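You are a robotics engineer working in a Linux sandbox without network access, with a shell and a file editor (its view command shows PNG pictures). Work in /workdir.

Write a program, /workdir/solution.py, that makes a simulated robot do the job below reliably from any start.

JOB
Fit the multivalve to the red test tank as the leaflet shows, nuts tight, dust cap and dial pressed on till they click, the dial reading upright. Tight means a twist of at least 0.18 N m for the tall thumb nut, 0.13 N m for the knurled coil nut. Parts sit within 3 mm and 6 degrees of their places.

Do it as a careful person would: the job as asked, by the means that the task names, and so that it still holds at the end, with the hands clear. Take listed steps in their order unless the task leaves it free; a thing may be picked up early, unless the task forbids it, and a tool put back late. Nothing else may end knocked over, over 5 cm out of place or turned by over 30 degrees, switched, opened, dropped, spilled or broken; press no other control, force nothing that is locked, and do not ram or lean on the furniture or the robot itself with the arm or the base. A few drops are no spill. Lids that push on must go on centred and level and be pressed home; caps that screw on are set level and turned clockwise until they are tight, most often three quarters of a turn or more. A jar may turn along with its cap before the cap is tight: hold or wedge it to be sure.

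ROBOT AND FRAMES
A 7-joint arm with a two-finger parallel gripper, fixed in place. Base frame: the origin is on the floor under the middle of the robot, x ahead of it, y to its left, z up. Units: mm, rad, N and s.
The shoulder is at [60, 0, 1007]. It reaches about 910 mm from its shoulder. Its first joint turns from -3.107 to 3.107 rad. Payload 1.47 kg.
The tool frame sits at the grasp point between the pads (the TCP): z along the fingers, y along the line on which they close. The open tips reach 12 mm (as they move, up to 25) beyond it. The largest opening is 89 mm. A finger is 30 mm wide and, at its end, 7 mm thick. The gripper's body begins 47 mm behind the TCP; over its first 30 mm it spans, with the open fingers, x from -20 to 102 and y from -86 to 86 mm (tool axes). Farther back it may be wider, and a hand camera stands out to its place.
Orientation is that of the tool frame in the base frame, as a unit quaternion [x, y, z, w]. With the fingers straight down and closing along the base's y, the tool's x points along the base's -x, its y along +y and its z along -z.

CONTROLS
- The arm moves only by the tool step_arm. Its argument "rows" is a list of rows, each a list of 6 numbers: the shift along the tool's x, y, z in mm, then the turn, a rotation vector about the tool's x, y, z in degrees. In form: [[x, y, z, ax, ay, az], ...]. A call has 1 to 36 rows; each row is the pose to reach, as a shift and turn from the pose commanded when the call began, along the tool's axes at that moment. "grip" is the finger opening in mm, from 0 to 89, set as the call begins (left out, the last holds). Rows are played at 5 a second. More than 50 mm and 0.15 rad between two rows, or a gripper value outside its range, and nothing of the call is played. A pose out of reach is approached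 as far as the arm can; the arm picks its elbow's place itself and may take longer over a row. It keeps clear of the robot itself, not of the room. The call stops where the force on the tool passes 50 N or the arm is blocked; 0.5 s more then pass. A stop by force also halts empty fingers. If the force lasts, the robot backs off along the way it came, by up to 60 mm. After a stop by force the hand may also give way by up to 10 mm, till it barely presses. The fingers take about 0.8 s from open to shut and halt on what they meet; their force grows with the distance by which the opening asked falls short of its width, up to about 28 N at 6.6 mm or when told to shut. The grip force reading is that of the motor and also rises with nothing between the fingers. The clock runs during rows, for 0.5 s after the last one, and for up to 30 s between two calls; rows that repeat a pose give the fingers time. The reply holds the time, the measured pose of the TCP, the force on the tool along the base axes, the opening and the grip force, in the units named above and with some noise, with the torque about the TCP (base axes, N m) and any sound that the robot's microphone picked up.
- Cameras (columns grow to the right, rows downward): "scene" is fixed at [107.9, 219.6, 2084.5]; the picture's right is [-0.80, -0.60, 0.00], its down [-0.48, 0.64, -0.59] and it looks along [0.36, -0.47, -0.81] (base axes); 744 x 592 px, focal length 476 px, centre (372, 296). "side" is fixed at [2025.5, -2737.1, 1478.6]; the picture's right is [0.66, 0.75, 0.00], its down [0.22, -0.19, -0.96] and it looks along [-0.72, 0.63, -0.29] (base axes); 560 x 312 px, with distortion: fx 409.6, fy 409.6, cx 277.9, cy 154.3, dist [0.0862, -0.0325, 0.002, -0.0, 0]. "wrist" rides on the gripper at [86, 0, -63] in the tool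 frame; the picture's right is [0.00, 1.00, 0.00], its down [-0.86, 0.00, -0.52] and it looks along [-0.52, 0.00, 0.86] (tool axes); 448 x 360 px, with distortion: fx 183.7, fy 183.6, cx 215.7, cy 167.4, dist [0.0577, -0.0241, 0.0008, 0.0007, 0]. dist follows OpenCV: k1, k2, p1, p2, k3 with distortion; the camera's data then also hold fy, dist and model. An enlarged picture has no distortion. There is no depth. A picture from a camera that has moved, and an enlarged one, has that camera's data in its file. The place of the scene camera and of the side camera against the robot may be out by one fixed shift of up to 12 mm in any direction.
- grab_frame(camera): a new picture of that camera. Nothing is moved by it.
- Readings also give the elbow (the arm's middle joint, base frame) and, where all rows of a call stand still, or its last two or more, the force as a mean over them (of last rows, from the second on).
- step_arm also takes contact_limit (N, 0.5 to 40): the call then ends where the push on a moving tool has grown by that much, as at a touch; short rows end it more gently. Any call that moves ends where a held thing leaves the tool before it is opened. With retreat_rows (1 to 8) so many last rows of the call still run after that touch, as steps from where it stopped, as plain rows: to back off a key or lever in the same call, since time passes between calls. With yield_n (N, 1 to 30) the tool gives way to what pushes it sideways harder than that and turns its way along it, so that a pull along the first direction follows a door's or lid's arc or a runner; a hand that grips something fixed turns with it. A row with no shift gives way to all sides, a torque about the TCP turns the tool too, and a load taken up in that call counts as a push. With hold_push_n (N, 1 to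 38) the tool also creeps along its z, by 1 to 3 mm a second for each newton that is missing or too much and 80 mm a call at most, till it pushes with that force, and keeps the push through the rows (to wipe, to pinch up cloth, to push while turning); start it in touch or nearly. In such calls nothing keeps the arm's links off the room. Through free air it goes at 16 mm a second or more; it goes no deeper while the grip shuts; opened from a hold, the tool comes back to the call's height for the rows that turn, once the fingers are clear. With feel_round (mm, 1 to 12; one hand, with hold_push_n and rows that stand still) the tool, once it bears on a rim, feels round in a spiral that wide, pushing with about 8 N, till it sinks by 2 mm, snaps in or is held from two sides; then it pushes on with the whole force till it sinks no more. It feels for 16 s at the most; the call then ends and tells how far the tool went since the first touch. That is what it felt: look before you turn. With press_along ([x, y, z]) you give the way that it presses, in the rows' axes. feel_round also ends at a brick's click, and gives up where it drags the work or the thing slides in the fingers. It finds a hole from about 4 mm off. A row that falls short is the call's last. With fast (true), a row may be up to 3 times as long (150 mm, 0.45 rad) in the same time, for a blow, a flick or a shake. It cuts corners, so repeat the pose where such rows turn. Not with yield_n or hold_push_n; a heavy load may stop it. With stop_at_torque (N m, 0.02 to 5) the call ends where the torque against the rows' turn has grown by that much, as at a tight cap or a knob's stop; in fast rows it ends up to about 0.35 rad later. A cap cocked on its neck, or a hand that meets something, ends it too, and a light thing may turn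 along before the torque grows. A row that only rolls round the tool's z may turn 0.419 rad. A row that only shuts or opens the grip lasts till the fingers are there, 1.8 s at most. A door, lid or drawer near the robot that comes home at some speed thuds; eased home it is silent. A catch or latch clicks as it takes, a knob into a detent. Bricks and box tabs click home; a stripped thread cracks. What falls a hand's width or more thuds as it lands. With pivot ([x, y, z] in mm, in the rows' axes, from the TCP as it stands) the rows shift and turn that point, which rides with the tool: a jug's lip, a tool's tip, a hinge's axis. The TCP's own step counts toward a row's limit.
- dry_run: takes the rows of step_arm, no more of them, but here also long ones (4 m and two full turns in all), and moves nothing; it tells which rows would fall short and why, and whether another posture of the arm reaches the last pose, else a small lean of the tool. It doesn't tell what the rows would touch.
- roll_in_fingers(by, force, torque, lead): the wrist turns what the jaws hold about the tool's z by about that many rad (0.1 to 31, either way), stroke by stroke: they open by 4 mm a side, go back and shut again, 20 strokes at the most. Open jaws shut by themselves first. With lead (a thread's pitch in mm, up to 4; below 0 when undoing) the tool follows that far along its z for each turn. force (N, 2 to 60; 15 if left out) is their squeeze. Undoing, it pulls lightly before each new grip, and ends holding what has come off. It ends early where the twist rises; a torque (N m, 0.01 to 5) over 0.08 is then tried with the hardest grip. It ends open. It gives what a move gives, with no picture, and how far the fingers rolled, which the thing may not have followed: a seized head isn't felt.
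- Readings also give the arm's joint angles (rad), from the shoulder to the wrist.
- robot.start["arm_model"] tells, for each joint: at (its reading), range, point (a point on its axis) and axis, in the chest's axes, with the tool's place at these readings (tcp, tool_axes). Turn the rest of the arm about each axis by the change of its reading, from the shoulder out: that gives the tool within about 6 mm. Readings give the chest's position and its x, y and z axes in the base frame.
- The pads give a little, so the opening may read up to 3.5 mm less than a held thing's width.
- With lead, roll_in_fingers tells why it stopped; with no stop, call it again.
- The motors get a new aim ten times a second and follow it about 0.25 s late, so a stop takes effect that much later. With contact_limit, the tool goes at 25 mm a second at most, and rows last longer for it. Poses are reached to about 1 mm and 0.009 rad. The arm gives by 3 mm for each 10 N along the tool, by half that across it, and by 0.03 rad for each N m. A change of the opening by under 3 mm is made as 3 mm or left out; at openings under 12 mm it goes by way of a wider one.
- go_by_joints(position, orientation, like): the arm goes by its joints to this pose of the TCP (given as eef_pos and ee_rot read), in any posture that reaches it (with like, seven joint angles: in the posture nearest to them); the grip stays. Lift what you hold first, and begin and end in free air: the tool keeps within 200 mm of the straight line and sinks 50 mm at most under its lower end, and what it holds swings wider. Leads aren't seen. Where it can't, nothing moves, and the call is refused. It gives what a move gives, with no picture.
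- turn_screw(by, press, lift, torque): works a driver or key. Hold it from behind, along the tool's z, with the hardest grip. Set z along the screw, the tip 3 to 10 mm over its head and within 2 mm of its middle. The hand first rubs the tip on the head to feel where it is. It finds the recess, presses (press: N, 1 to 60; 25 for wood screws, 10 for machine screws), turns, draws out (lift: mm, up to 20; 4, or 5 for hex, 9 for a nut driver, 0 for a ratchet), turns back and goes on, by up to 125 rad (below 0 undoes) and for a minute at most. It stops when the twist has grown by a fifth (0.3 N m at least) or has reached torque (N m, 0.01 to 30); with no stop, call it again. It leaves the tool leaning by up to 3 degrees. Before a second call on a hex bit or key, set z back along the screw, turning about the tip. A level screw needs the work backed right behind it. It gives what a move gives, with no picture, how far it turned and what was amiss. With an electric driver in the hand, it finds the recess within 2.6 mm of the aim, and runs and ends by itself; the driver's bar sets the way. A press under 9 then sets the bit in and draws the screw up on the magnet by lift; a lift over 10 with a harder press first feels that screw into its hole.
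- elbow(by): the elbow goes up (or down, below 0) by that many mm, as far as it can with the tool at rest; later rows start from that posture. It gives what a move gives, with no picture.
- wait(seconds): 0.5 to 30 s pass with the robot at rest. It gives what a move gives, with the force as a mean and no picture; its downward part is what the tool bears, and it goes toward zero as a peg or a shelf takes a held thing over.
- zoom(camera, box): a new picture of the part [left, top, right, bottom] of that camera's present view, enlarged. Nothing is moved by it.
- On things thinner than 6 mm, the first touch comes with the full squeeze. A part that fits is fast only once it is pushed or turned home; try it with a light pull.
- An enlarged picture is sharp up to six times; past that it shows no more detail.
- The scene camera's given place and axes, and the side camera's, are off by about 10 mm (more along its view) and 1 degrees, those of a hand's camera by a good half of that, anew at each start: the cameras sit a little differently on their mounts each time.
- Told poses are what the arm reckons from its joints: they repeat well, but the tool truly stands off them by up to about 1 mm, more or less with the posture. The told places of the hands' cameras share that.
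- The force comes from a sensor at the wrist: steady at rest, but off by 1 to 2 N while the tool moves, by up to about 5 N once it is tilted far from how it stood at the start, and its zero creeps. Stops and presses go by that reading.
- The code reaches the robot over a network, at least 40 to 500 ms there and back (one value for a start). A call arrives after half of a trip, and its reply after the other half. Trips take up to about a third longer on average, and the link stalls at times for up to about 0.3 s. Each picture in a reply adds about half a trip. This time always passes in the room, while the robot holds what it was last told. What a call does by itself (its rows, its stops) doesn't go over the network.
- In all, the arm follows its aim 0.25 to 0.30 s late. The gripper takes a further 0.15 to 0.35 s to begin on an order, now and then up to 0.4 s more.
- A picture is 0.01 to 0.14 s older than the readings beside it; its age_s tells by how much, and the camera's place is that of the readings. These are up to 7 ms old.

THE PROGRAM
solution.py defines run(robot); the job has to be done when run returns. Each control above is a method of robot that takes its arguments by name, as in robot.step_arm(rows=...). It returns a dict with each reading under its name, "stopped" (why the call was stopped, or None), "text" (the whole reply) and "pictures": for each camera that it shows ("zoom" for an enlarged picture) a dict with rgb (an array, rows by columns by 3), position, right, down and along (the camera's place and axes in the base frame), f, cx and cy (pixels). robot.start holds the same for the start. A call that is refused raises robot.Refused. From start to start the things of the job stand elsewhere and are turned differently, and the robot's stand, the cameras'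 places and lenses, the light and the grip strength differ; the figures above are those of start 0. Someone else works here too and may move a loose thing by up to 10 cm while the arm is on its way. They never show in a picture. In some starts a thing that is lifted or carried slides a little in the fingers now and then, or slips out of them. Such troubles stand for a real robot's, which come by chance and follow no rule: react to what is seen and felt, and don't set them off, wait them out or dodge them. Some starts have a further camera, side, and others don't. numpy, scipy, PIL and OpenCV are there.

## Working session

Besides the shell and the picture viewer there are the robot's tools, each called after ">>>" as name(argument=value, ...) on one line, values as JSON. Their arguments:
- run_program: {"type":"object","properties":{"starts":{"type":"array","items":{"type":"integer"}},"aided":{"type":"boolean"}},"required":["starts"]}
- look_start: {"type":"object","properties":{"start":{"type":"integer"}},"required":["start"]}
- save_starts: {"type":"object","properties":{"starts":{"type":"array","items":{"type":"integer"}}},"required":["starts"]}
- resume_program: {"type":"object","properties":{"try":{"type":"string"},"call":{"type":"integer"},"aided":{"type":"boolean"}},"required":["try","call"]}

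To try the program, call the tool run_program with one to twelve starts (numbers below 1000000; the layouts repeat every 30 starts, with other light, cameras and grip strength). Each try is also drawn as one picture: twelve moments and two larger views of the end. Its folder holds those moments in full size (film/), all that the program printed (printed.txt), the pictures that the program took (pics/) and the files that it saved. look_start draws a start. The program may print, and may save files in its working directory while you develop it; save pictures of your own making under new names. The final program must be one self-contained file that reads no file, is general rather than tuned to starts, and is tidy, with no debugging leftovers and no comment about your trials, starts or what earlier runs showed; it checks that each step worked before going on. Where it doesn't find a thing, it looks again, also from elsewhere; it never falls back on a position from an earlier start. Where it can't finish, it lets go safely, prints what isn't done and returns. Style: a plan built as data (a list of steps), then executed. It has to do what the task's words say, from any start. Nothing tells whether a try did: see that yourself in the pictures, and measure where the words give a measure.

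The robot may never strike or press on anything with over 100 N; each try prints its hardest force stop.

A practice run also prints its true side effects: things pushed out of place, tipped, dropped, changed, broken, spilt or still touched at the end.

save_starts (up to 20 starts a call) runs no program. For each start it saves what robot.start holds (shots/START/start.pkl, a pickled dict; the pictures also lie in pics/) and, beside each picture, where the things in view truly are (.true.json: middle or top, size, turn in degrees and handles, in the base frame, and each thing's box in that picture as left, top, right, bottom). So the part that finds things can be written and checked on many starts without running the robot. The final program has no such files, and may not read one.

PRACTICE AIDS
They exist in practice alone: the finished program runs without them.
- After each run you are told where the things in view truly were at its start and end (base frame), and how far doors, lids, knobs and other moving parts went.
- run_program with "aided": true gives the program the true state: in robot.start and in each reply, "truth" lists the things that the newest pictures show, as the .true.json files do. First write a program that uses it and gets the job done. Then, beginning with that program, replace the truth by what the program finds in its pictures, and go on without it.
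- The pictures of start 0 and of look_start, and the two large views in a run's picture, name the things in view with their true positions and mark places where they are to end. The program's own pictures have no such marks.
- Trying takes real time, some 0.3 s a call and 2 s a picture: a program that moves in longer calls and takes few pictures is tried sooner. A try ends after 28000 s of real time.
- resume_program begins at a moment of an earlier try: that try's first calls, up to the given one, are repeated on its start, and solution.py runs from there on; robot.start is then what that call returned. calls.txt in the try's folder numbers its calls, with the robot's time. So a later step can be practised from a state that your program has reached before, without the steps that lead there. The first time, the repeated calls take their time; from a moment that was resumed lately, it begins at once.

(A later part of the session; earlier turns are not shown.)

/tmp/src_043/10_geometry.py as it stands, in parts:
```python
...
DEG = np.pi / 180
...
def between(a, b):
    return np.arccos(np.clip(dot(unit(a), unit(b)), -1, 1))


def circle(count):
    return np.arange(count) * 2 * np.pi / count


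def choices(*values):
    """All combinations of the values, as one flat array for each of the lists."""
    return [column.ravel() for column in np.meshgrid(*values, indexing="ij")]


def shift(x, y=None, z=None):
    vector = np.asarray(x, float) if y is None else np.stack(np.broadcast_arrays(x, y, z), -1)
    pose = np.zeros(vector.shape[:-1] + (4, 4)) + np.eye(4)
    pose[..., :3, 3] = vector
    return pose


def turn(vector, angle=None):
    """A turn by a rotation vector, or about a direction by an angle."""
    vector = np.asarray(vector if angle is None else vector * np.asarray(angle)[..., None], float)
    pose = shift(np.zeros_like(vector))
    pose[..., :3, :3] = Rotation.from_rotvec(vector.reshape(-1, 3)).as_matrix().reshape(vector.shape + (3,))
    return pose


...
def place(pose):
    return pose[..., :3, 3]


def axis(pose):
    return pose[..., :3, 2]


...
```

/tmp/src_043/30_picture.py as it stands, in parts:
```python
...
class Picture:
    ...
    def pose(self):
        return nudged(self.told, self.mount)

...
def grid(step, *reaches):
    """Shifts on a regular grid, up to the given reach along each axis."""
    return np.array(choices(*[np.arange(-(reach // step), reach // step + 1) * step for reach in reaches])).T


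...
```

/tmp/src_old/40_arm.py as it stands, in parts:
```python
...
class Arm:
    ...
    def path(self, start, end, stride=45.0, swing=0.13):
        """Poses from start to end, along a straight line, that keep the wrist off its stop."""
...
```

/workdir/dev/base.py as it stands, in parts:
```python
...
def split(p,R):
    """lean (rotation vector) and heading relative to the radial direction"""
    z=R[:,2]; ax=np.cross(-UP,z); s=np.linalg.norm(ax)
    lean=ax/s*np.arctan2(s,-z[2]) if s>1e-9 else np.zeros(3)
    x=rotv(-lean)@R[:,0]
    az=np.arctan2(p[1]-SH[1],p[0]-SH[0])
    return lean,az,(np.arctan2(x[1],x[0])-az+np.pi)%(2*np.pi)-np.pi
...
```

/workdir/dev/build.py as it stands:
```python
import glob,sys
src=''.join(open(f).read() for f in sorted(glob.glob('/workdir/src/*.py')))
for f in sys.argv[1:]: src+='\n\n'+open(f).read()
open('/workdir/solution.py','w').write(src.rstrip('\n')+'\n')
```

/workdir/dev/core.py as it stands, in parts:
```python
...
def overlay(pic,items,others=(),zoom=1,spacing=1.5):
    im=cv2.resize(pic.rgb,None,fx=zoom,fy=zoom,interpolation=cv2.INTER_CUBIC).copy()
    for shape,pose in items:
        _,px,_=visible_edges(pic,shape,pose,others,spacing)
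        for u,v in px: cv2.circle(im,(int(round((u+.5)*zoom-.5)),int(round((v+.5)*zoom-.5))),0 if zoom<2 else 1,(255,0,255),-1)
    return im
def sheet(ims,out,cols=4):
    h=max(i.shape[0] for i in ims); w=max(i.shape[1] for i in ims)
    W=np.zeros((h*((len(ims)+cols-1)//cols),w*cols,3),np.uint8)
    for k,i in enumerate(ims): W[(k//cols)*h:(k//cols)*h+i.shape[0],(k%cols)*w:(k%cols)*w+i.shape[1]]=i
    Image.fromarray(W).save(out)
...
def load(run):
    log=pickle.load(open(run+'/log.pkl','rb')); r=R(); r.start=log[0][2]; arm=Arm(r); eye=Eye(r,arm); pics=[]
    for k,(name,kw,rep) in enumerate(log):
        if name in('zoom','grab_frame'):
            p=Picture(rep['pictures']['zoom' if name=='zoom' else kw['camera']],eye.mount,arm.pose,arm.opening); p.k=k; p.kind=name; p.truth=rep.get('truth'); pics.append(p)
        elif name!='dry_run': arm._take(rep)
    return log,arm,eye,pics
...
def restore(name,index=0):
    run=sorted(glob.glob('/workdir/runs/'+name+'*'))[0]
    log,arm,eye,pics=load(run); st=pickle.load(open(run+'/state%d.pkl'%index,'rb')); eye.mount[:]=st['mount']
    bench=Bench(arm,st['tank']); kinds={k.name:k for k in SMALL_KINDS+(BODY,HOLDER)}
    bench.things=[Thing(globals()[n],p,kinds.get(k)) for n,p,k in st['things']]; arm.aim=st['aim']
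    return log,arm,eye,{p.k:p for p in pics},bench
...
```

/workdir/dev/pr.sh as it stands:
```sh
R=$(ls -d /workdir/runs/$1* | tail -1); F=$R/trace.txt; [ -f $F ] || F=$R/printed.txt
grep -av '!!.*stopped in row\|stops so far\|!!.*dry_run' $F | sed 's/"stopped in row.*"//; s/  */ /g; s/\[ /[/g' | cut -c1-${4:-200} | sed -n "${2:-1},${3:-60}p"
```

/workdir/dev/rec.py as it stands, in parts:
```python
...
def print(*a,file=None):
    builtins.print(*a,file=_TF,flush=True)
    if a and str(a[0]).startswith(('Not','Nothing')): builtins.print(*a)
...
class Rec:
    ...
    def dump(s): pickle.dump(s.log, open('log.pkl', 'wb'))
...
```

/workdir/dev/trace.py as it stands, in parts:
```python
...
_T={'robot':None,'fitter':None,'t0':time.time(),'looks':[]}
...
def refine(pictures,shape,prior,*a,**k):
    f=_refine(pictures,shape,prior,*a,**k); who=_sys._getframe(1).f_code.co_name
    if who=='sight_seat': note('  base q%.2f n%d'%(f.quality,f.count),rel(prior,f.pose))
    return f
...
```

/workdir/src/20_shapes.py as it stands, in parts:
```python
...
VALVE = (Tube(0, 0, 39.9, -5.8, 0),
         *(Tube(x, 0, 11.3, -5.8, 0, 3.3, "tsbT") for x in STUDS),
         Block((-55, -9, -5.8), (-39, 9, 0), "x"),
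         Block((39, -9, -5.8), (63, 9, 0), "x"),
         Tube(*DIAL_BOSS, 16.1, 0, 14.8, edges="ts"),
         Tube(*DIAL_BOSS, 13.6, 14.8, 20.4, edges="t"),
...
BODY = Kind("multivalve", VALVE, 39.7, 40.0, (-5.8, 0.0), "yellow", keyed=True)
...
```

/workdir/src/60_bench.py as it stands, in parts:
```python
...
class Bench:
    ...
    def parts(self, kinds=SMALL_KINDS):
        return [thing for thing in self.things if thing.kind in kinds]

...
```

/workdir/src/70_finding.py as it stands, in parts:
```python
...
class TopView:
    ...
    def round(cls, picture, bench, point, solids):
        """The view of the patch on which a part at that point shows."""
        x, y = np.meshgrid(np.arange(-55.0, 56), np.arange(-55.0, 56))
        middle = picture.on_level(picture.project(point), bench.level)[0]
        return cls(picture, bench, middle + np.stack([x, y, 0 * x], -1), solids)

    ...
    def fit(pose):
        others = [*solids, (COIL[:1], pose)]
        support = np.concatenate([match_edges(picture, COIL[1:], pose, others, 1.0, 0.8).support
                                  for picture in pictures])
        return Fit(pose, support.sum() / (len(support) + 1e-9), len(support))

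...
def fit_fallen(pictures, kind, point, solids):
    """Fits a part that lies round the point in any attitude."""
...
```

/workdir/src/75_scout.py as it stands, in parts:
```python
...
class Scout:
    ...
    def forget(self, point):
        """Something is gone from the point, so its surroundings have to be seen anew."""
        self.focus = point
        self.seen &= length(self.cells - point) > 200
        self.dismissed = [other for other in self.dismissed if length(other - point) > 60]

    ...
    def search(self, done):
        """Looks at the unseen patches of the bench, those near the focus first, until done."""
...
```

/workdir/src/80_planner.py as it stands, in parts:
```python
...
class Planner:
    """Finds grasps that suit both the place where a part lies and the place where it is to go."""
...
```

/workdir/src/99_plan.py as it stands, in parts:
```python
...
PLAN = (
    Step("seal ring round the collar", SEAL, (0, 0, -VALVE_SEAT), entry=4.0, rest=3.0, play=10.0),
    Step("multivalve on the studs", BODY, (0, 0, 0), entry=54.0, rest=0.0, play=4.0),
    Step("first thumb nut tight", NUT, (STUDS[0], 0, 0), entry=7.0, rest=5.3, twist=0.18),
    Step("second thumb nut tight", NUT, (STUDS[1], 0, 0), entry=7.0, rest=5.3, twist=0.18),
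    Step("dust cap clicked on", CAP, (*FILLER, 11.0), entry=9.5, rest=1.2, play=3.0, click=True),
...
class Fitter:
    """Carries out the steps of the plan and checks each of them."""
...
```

View /workdir/runs/056_start334/film.png

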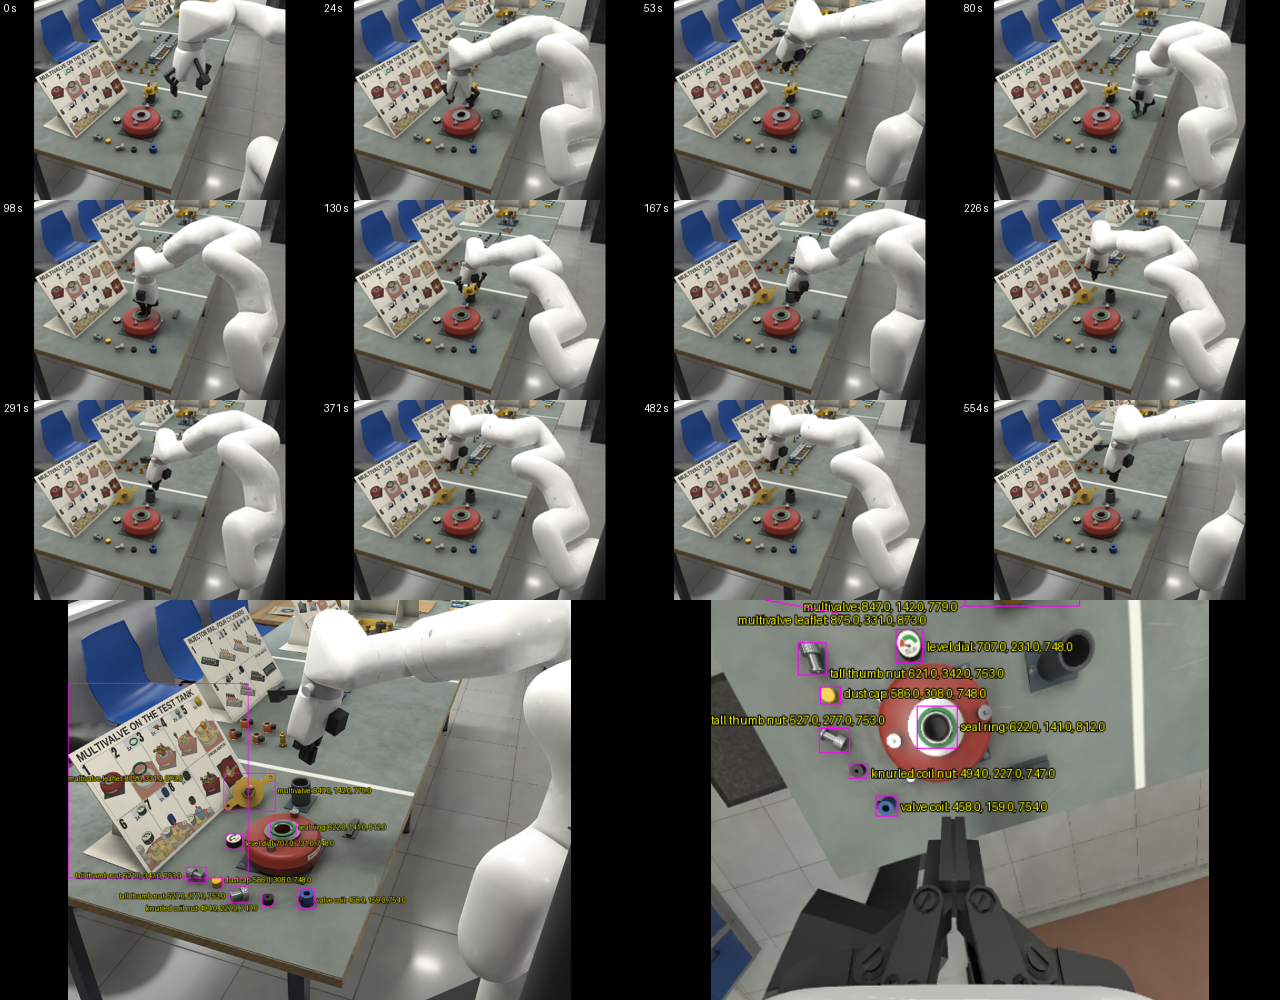

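```bash
cd /workdir && cat > dev/contact.py <<'EOF'
import glob,sys
from PIL import Image,ImageDraw
a,b=int(sys.argv[2]),int(sys.argv[3]); w=int(sys.argv[4]) if len(sys.argv)>4 else 240; out=sys.argv[5] if len(sys.argv)>5 else '/tmp/a.png'
fs=[f for f in sorted(glob.glob('/workdir/runs/%s*/pics/*.png'%sys.argv[1])) if a<=int(f.split('/')[-1][:3])<=b]
n=1600//w; h=w*4//5
W=Image.new('RGB',(n*w,((len(fs)+n-1)//n)*h))
for i,f in enumerate(fs):
    im=Image.open(f).convert('RGB').resize((w,h)); ImageDraw.Draw(im).text((2,2),f.split('/')[-1][:5],fill=(255,255,0)); W.paste(im,((i%n)*w,(i//n)*h))
W.save(out)
EOF
python3 dev/contact.py 056_start334 55 130 260 /tmp/a.png; python3 dev/contact.py 056_start331 80 200 200 /tmp/b.png
```

```text
(no output)
```

View /tmp/a.png

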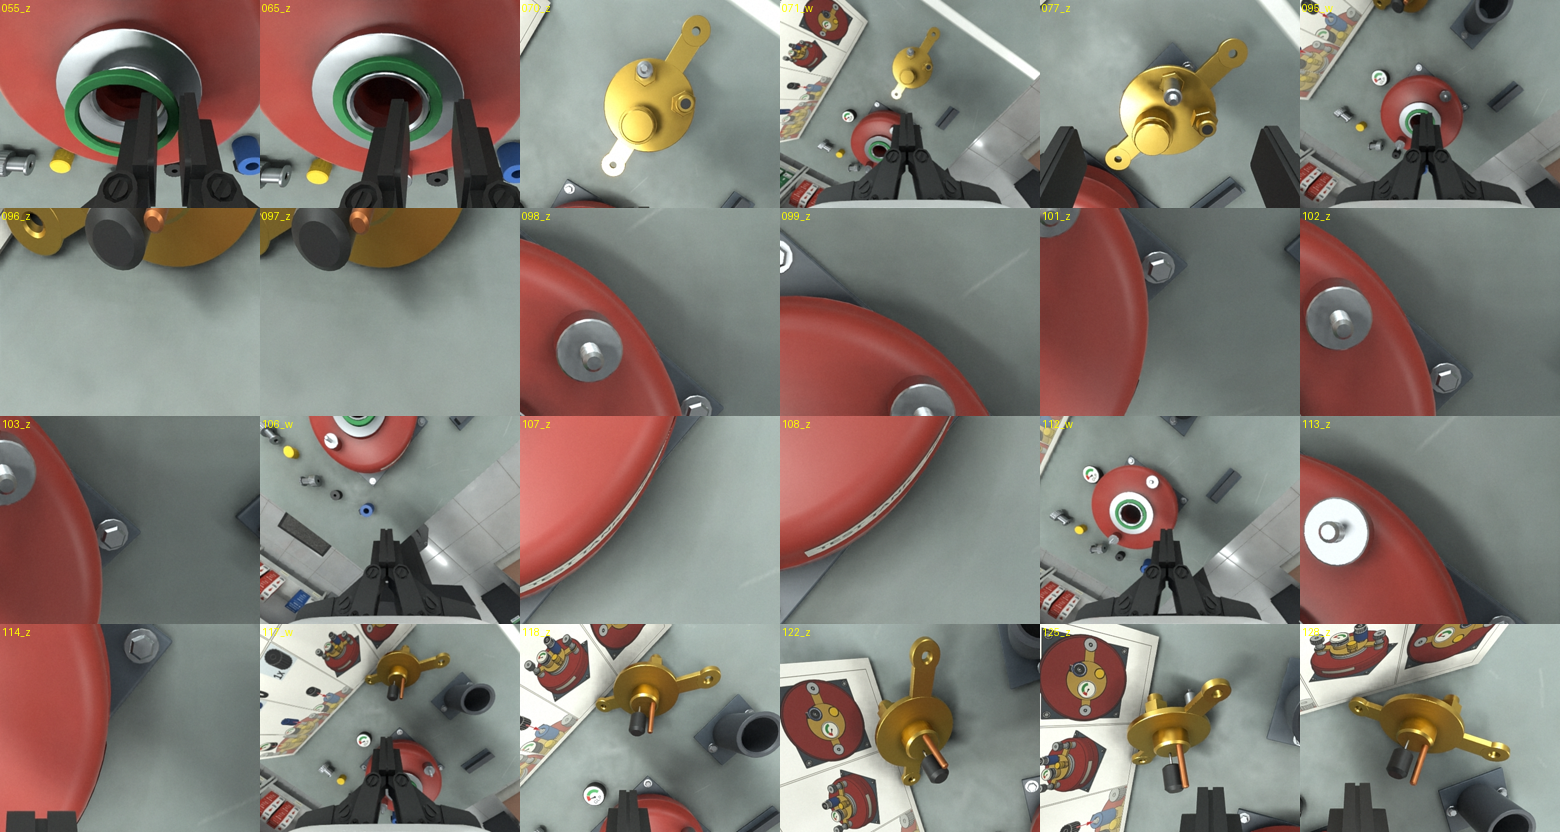

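View /tmp/b.png

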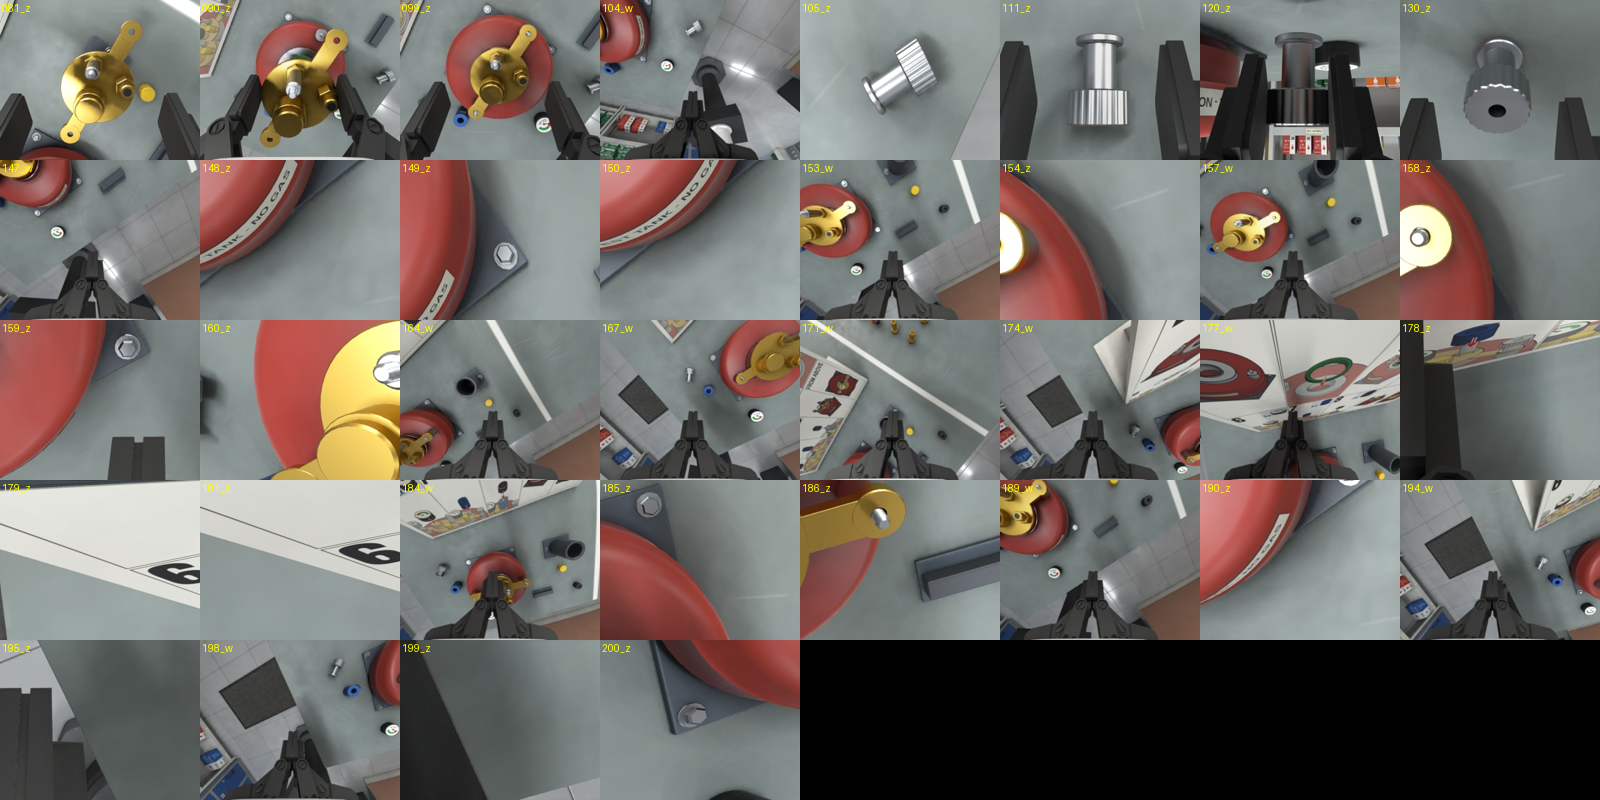

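```bash
cd /workdir && sed -n 78,100p runs/056_start334/calls.txt | tr '\n' ';'; cat > dev/stop1.py <<'EOF'
_co=Fitter.carry_out
def carry_out(self,step):
    if step is PLAN[1]: raise SystemError('stop')
    return _co(self,step)
Fitter.carry_out=carry_out
EOF
python3 dev/build.py dev/rec.py dev/trace.py dev/stop1.py; cat dev/drop.py; sed -n 140,258p src/10_geometry.py
```

```text
78 151.4 s zoom;79 153.5 s zoom;80 155.2 s zoom;81 156.4 s zoom;82 157.2 s zoom;83 157.5 s zoom;84 157.7 s zoom;85 158.1 s dry_run;86 161.6 s step_arm;87 161.7 s grab_frame;88 162.3 s zoom;89 163.3 s zoom;90 164.3 s dry_run;91 167.2 s step_arm;92 167.3 s grab_frame;93 168.1 s zoom;94 169.3 s zoom;95 169.7 s dry_run;96 172.8 s step_arm;97 173.0 s grab_frame;98 173.3 s zoom;99 174.1 s dry_run;100 177.2 s step_arm;# dev only: lets parts fall part of the way through their first carry to the seat
_travel2=Bench.travel
_D={'done':set()}
DROPS=('thumb nut','dust cap','dial','coil','coil nut'); END=8
def travel(self,end,load=None):
    f=_T['fitter']; kind=f.hand.part.kind if load is not None else None
    if kind and kind.name in DROPS and kind not in _D['done'] and f.hand.move.station.final:
        arm=self.arm; way=self.route(arm.aim,end,arm.opening,self.solids(),load)
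        if way:
            _D['done'].add(kind)
            pts=np.array([place(p@f.hand.held) for p in way]); s=np.r_[0,np.cumsum(length(np.diff(pts,axis=0)))]
            rng=np.random.default_rng(int(abs(_T['start0']['eef_pos'][0]*10+_T['start0']['eef_pos'][1]*1000))+SALT*(kind is not BODY)*len(_D['done']))
            over=np.flatnonzero((length((pts-place(self.tank))[:,:2])<75)&(length((pts-pts[-1])[:,:2])>8))
            k=int(np.searchsorted(s,rng.uniform(0.05,0.95)*s[-1])) if kind is BODY else int(rng.choice(over)) if len(over) else len(way)-1
            arm.follow(way[:k+1])
            with suppress(Dropped): arm.grip(89 if kind is BODY else arm.opening+10)
            arm.call('wait',seconds=2.0)
            _T['robot'].grab_frame(camera='wrist'); tr=_T['robot'].log[-1][2].get('truth') or []
            t=[(apply(inverse(self.tank),np.array(o['centre'])).round().tolist(),o['tilt']) for o in tr if o['name'].endswith(kind.name)]
            note('DROP',kind.name,apply(inverse(self.tank),pts[k]).round(),'->',t)
            arm.go([raised(arm.aim,30)])
            raise Dropped('induced')
    return _travel2(self,end,load)
Bench.travel=travel
SALT=1
_attempt2=Fitter.attempt
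def attempt(self,step):
    if PLAN.index(step)>=END: raise SystemError('end')
    return _attempt2(self,step)
Fitter.attempt=attempt
    low: float
    high: float
    bore: float = 0.0
    edges: str = "tsb"

    def distance(self, x, y, z):
        rho = np.sqrt((x - self.x) ** 2 + (y - self.y) ** 2)
        across = np.maximum(rho - self.radius, self.bore - rho) if self.bore else rho - self.radius
        return beyond(across, np.maximum(self.low - z, z - self.high))

    def blocks(self, eye, rays, grow):
        ox, oy = eye[0] - self.x, eye[1] - self.y
        a = rays[:, 0] ** 2 + rays[:, 1] ** 2 + 1e-9
        middle = -(ox * rays[:, 0] + oy * rays[:, 1]) / a

        def half_chord(radius):
            return np.sqrt(np.maximum(middle ** 2 - (ox * ox + oy * oy - radius ** 2) / a, 0))

        ends = (np.array([[self.low - grow], [self.high + grow]]) - eye[2]) / (rays[:, 2] + 1e-9)
        half = half_chord(self.radius + grow)
        enter = np.maximum(np.maximum(ends.min(0), middle - half), 0)
        leave = np.minimum(np.minimum(ends.max(0), middle + half), 1)
        hit = enter < leave
        if self.bore:
            half = half_chord(self.bore - grow)
            hit &= (enter < middle - half) | (leave > middle + half)
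        return hit

    def outline(self, eye, spacing):
        pieces = []
        for code, radius, z in (("t", self.radius, self.high), ("b", self.radius, self.low),
                                ("T", self.bore, self.high), ("B", self.bore, self.low)):
            if code in self.edges:
                count = int(np.clip(2 * np.pi * radius / spacing, 12, 120))
                angles = circle(count)
                cos, sin = np.cos(angles), np.sin(angles)
                pieces.append(np.c_[self.x + radius * cos, self.y + radius * sin,
                                    np.full(count, z), -sin, cos, np.zeros(count)])
        away = np.hypot(eye[0] - self.x, eye[1] - self.y)
        if "s" in self.edges and away > 1.3 * self.radius:
            for side in (-1, 1):
                angle = np.arctan2(eye[1] - self.y, eye[0] - self.x) + side * np.arccos(self.radius / away)
                x, y = self.x + self.radius * np.cos(angle), self.y + self.radius * np.sin(angle)
                pieces.append(segment((x, y, self.low), (x, y, self.high), spacing))
        return pieces

    def hull(self):
        angles, heights = choices(circle(24), (self.low, self.high))
        return np.c_[self.x + self.radius * np.cos(angles), self.y + self.radius * np.sin(angles), heights]


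@dataclass(frozen=True)
class Block:
    """A box between two corners. edges names the axes along which its edges show."""
    low: tuple
    high: tuple
    edges: str = "xyz"

    def distance(self, *coordinates):
        return beyond(*(np.maximum(low - at, at - high) for at, low, high in zip(coordinates, self.low, self.high)))

    def blocks(self, eye, rays, grow):
        a = (np.array(self.low) - grow - eye) / (rays + 1e-9)
        b = (np.array(self.high) + grow - eye) / (rays + 1e-9)
        return np.maximum(np.minimum(a, b).max(1), 0) < np.minimum(np.maximum(a, b).min(1), 1)

    def outline(self, eye, spacing):
        corners = self.hull()
        return [segment(corners[i], corners[i | bit], spacing)
                for name, bit in zip("xyz", (4, 2, 1)) if name in self.edges
                for i in range(8) if not i & bit]

    def hull(self):
        return np.array(choices(*zip(self.low, self.high)), float).T


def beyond(*gaps):
    """The distance to a solid from the gaps along its axes; it is negative inside."""
    return np.sqrt(sum(np.maximum(gap, 0) ** 2 for gap in gaps)) + np.minimum(reduce(np.maximum, gaps), 0)


def segment(a, b, spacing):
    """Points along a line, each followed by the line's direction."""
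    a, b = np.asarray(a, float), np.asarray(b, float)
    count = int(np.clip(length(b - a) / spacing, 1, 60))
    steps = (np.arange(count)[:, None] + 0.5) / count
    return np.c_[a + (b - a) * steps, np.tile(unit(b - a), (count, 1))]


@lru_cache(maxsize=256)
def hull_of(shape):
    return np.vstack([solid.hull() for solid in shape])


def middle_of(shape, pose):
    hull = hull_of(shape)
    return apply(pose, (hull.min(0) + hull.max(0)) / 2)


def radius_of(shape):
    return length(hull_of(shape) - middle_of(shape, np.eye(4))).max()


def distance_to(shape, pose, points):
    local = np.ascontiguousarray(np.moveaxis(apply(inverse(pose), points), -1, 0), np.float32)
    return reduce(np.minimum, (solid.distance(*local) for solid in shape))


def hidden_by(shape, pose, eye, points, grow):
    """Which points are hidden from the eye by the shape, taken larger by grow."""
    back = inverse(pose)
    eye = apply(back, eye)
    rays = apply(back, points) - eye
    hidden = np.zeros(len(rays), bool)
    for solid in shape:
        hidden |= solid.blocks(eye, rays, grow)
    return hidden
```

>>> run_program(starts=[334], aided=true)

```text
start 334: the program ran to its end; ended at 99 s after 52 calls; force stops 0; side effects: none; picture: runs/057_start334/film.png
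truly, at the start (base frame, mm): seal ring middle [635.0, -46.0, 753.0], turned -46.0 degrees; multivalve middle [802.0, 19.0, 799.0], turned -45.0 degrees; valve coil middle [458.0, 159.0, 754.0], turned 13.0 degrees; tall thumb nut middle [527.0, 277.0, 753.0], turned 89.0 degrees; tall thumb nut middle [621.0, 342.0, 753.0], turned -141.0 degrees; dust cap middle [586.0, 308.0, 748.0], turned -178.0 degrees; level dial middle [707.0, 231.0, 748.0], turned -45.0 degrees; knurled coil nut middle [494.0, 227.0, 747.0], turned 142.0 degrees
truly, at the end (base frame, mm): seal ring middle [623.0, 141.0, 812.0], turned -44.0 degrees; multivalve middle [802.0, 19.0, 799.0], turned -45.0 degrees; valve coil middle [458.0, 159.0, 754.0], turned 13.0 degrees; tall thumb nut middle [527.0, 277.0, 753.0], turned 89.0 degrees; tall thumb nut middle [621.0, 342.0, 753.0], turned -141.0 degrees; dust cap middle [586.0, 308.0, 748.0], turned -178.0 degrees; level dial middle [707.0, 231.0, 748.0], turned -45.0 degrees; knurled coil nut middle [494.0, 227.0, 747.0], turned 142.0 degrees; multivalve leaflet middle [869.0, 324.0, 873.0], turned -51.0 degrees
Not ok stop
```

```bash
cd /workdir && sed -n 58,78p runs/056_start334/calls.txt | tr '\n' ';'; cat > dev/loop.py <<'EOF'
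RESUME=('057_start334',1,2)
_attempt2=Fitter.attempt
def attempt(self,step):
    self.arm.aim=self.arm.pose
    for p in self.bench.parts([BODY]): self.bench.things.remove(p); self.scout.forget(place(self.arm.pose))
    return _attempt2(self,step)
Fitter.attempt=attempt
_moves=Planner.moves
_n=[0]
def moves(self,part,goal,*a):
    pickle.dump(dict(part=part.pose,goal=goal.pose,stroke=goal.stroke,aim=self.arm.aim,things=[(next(k for k,v in globals().items() if v is t.shape),t.pose,t.kind and t.kind.name) for t in self.bench.things]),open('plan%d.pkl'%len(_T['robot'].log),'wb'))
    _n[0]+=1
    if _n[0]>LIMIT: raise SystemError('stop')
    return _moves(self,part,goal,*a)
Planner.moves=moves
LIMIT=1
EOF
python3 dev/build.py dev/rec.py dev/trace.py dev/loop.py
```

```text
58 121.8 s step_arm;59 121.9 s dry_run;60 124.8 s step_arm;61 124.9 s dry_run;62 125.0 s zoom;63 126.3 s step_arm;64 130.2 s step_arm;65 132.3 s step_arm;66 136.2 s step_arm;67 136.6 s dry_run;68 140.3 s step_arm;69 141.4 s step_arm;70 142.4 s step_arm;71 143.5 s step_arm;72 144.6 s step_arm;73 146.7 s step_arm;74 147.7 s step_arm;75 148.0 s dry_run;76 150.4 s step_arm;77 150.5 s grab_frame;78 151.4 s zoom;
```

>>> resume_program(try="056_start334", call=73, aided=true)

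```text
start 334: the program ran to its end; ended at 966 s after 312 calls; force stops 0; side effects: none; picture: runs/058_start334/film.png
truly, at the start (base frame, mm): seal ring middle [635.0, -46.0, 753.0], turned -46.0 degrees; multivalve middle [802.0, 19.0, 799.0], turned -45.0 degrees; valve coil middle [458.0, 159.0, 754.0], turned 13.0 degrees; tall thumb nut middle [527.0, 277.0, 753.0], turned 89.0 degrees; tall thumb nut middle [621.0, 342.0, 753.0], turned -141.0 degrees; dust cap middle [586.0, 308.0, 748.0], turned -178.0 degrees; level dial middle [707.0, 231.0, 748.0], turned -45.0 degrees; knurled coil nut middle [494.0, 227.0, 747.0], turned 142.0 degrees
truly, at the end (base frame, mm): seal ring middle [622.0, 141.0, 812.0], turned -44.0 degrees; multivalve middle [847.0, 142.0, 779.0], turned -83.0 degrees; valve coil middle [458.0, 159.0, 754.0], turned 13.0 degrees; tall thumb nut middle [527.0, 277.0, 753.0], turned 89.0 degrees; tall thumb nut middle [621.0, 342.0, 753.0], turned -141.0 degrees; dust cap middle [586.0, 308.0, 748.0], turned -178.0 degrees; level dial middle [707.0, 231.0, 748.0], turned -45.0 degrees; knurled coil nut middle [494.0, 227.0, 747.0], turned 142.0 degrees; multivalve leaflet middle [875.0, 331.0, 873.0], turned -50.0 degrees; guide tube middle [1057.0, -102.0, 764.0], turned -28.0 degrees; guide tube middle [1107.0, -53.0, 764.0], turned 6.0 degrees; guide tube middle [1110.0, -155.0, 764.0], turned -45.0 degrees
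Not ok stop
```

```bash
cd /workdir && cp dev/clean_v3.py solution.py; sh dev/pr.sh 058 1 200 190 | grep -av visit | cut -c1-190 | head -50; grep -ac visit runs/058*/trace.txt; ls runs/058*
```

```text
[0 t147] ===== multivalve on the studs real 84
[19 t171] fallen multivalve ['0.35/899'] (array([158., 159., -27.]), 142, '') 40 s
[35 t216] fallen multivalve ['0.36/895'] (array([158., 159., -27.]), 141, '') 39 s
[53 t264] fallen multivalve ['0.32/1318'] None 40 s
[56 t264] see [220, 125] [('dust cap', 0, 1.51), ('dust cap', -1, 0.15)]
[60 t264] see [169, 151] [('coil', 0, 1.19), ('thumb nut', 1, 0.59)]
[62 t264] see [164, 34] [('dial', 0, 1.12), ('coil nut', 0, 0.54)]
[86 t344] fallen multivalve ['0.33/1322'] None 40 s
[104 t398] fallen multivalve ['0.37/886'] (array([158., 159., -27.]), 143, '') 40 s
[121 t444] fallen multivalve ['0.37/895'] (array([158., 159., -27.]), 142, '') 37 s
[135 t493] fallen multivalve [] None 10 s
[148 t510] fallen multivalve ['0.32/1319'] None 40 s
[151 t510] see [220, 125] [('dust cap', 0, 1.51), ('dust cap', -1, 0.09)]
[155 t510] see [168, 151] [('coil', 0, 1.21), ('dust cap', 0, 0.92)]
[157 t510] see [163, 34] [('dial', 0, 1.1), ('thumb nut', 0, 0.5)]
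[158 t510] see [163, 48] [('dial', 0, 1.16), ('thumb nut', 0, 0.43)]
[180 t588] fallen multivalve ['0.33/1304'] None 42 s
[199 t643] fallen multivalve ['0.38/864'] (array([158., 159., -27.]), 143, '') 36 s
[216 t690] fallen multivalve ['0.35/867'] (array([158., 159., -28.]), 142, '') 38 s
[237 t740] fallen multivalve ['0.32/1300'] None 41 s
[239 t740] see [233, 110] [('dust cap', 0, 1.49), ('dust cap', 1, 0.32)]
[259 t802] fallen multivalve ['0.37/863'] (array([157., 159., -27.]), 141, '') 38 s
[276 t850] fallen multivalve ['0.32/1301'] None 36 s
[278 t850] see [232, 111] [('dust cap', 0, 1.53), ('dust cap', 1, 0.26)]
[297 t908] fallen multivalve ['0.42/867'] (array([157., 158., -28.]), 135, '') 39 s
Setback: there is no way to take the multivalve.
Not ok stop
[312 t963] end real 1127
71
calls.txt
film
film.png
log.pkl
meta.pkl
pics
plan305.pkl
plan313.pkl
printed.txt
solution.py
state1.pkl
trace.txt
```

```bash
cd /workdir && cat > dev/t34.py <<'EOF'
import sys,time; sys.path.insert(0,'/workdir/dev')
from core import *
log,arm,eye,pics,bench=restore('058',1)
m=pickle.load(open(glob.glob('/workdir/runs/058*')[0]+'/meta.pkl','rb'))
f=m['fallen'][2]; P=[pics[k] for k in f['calls']]; solids=[(globals()[n],p) for n,p in f['solids']]
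print([o for o in P[0].truth if o['name']=='multivalve'])
o=[o for o in P[0].truth if o['name']=='multivalve'][0]
t=time.time(); fit=fit_fallen(P,BODY,np.array(o['centre'],float),solids); print(fit.quality,fit.count,between(axis(fit.pose),Z)/DEG,place(fit.pose),time.time()-t)
yaws,pitches,rolls=choices(circle(36),(0,-20,20),(105,120,135,225,240,255))
poses=shift(np.array(o['centre'],float))@turn(Z,yaws)@turn(Y,pitches*DEG)@turn(X,rolls*DEG)
tries=search(P,VALVE,poses,grid(3,12,12,12),3,solids,keep=6)
fits=[refine(P,VALVE,p,(4,4,4,.2,.2,.2),solids,(6,3,1.5,1,.7)) for _,p in tries]
for g in fits: print('%.2f'%g.quality,g.count,Rotation.from_matrix(g.pose[:3,:3]).as_euler('ZYX',degrees=True).round(),place(g.pose).round())
g=max(fits,key=lambda g:g.evidence); pickle.dump(g.pose,open('/tmp/v334.pkl','wb'))
sheet([overlay(p,[(VALVE,x.pose)],solids) for x in (fit,g) for p in P],'/tmp/a.png',3)
EOF
python3 dev/t34.py
```

```text
Traceback (most recent call last):
  File "/workdir/dev/t34.py", line 3, in <module>
    log,arm,eye,pics,bench=restore('058',1)
                           ~~~~~~~^^^^^^^^^
  File "/workdir/dev/core.py", line 50, in restore
    log,arm,eye,pics=load(run); st=pickle.load(open(run+'/state%d.pkl'%index,'rb')); eye.mount[:]=st['mount']
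                     ~~~~^^^^^
  File "/workdir/dev/core.py", line 22, in load
    log=pickle.load(open(run+'/log.pkl','rb')); r=R(); r.start=log[0][2]; arm=Arm(r); eye=Eye(r,arm); pics=[]
                                                                                          ~~~^^^^^^^
  File "core_src", line 874, in __init__
KeyError: 'wrist'
```

View /tmp/a.png

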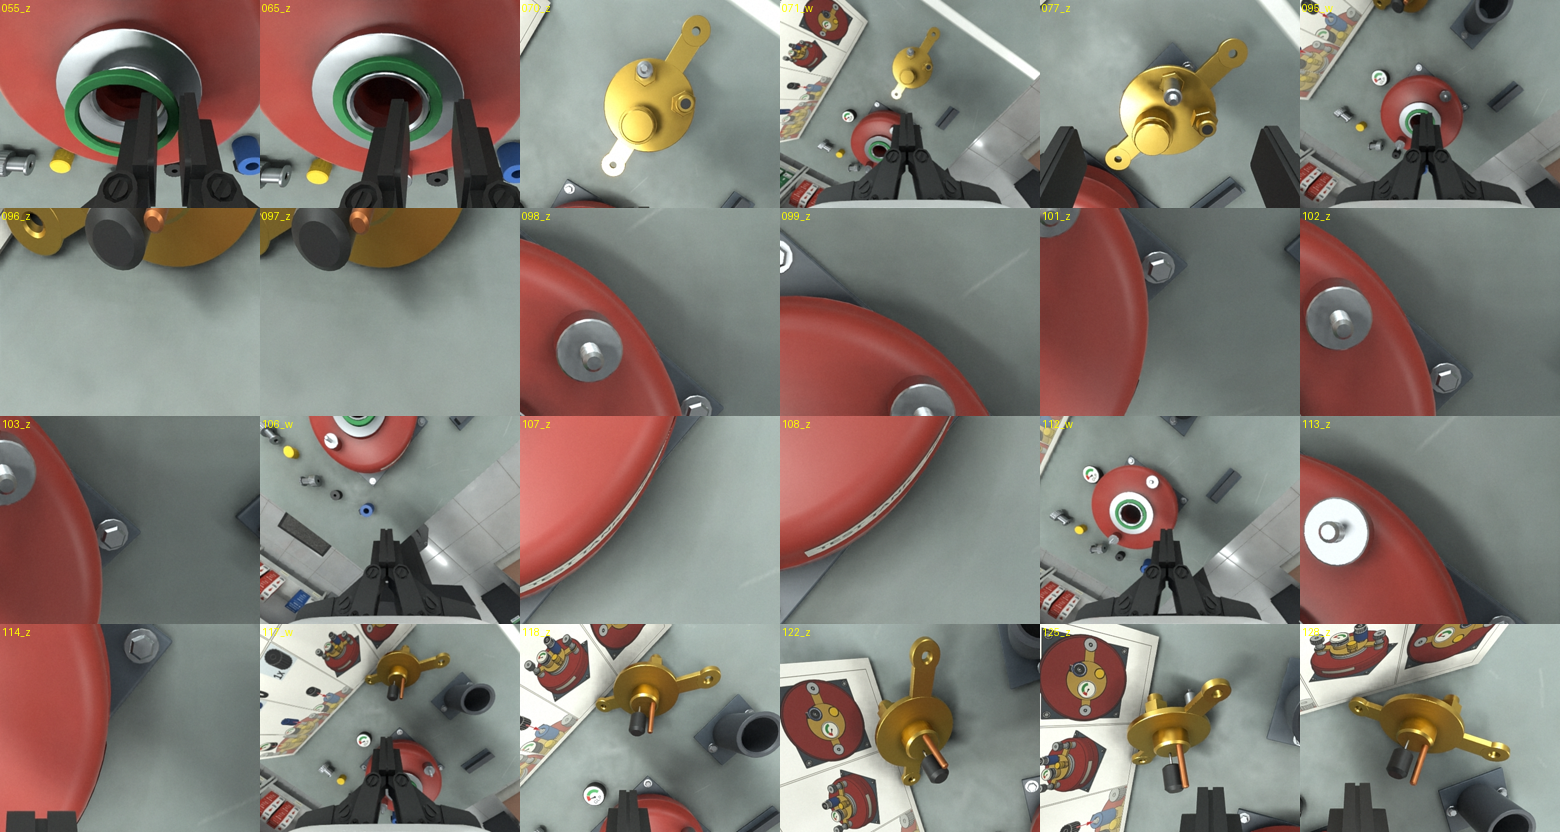

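```bash
cd /workdir && ls && ls dev src runs | head -150 && wc -l src/*.py solution.py && cmp solution.py dev/clean_v3.py
```

```text
dev
pics
runs
shots
solution.py
src
start0
dev:
base.py
boot.py
build.py
calls.py
clean_v1.py
clean_v2.py
clean_v3.py
contact.py
core.py
dr.py
drop.py
ed.py
fallen
flip.py
geom.py
geom14.pkl
geom14b.pkl
geom2.py
hung.py
j.py
lib.py
lk.py
loop.py
mont.py
ov.py
pics.py
pr.sh
rec.py
show.py
slips.py
stop1.py
sum.sh
t1.py
t10.py
t11.py
t12.py
t2.py
t20.py
t21.py
t22.py
t23.py
t24.py
t25.py
t26.py
t27.py
t28.py
t29.py
t3.py
t30.py
t31.py
t32.py
t33.py
t34.py
t4.py
t5.py
t6.py
t7.py
t8.py
t9.py
trace.py
verify.py
x1.py
x10.py
x11.py
x2.py
x3.py
x4.py
x5.py
x6.py
x7.py
x8.py
x9.py
y1.py

runs:
001_start0
003_start12
004_start12
005_start12
006_start12
007_start15
008_start15
009_start15
026_start2
026_start9
027_start1
027_start10
027_start14
027_start17
027_start18
027_start3
027_start4
027_start5
027_start7
027_start8
028_start5
029_start1
029_start5
030_start1
031_start4
031_start5
032_start0
032_start14
032_start33
032_start4
032_start47
032_start5
033_start0
033_start1
033_start14
033_start2
033_start7
033_start9
034_start10
034_start12
034_start15
034_start16
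034_start18
034_start3
034_start31
034_start37
034_start39
034_start45
034_start7
034_start8
035_start11
035_start13
035_start17
035_start18
035_start19
035_start37
035_start46
035_start6
035_start7
035_start8
036_start0
036_start1
036_start10
036_start12
036_start14
036_start15
036_start16
036_start2
036_start3
036_start4
036_start5
036_start9
037_start0
037_start1
   258 src/10_geometry.py
   126 src/20_shapes.py
   247 src/30_picture.py
   234 src/40_arm.py
   149 src/50_eye.py
   152 src/60_bench.py
   294 src/70_finding.py
   220 src/75_scout.py
   270 src/80_planner.py
   214 src/85_hand.py
   382 src/99_plan.py
  2546 solution.py
  5092 total
```

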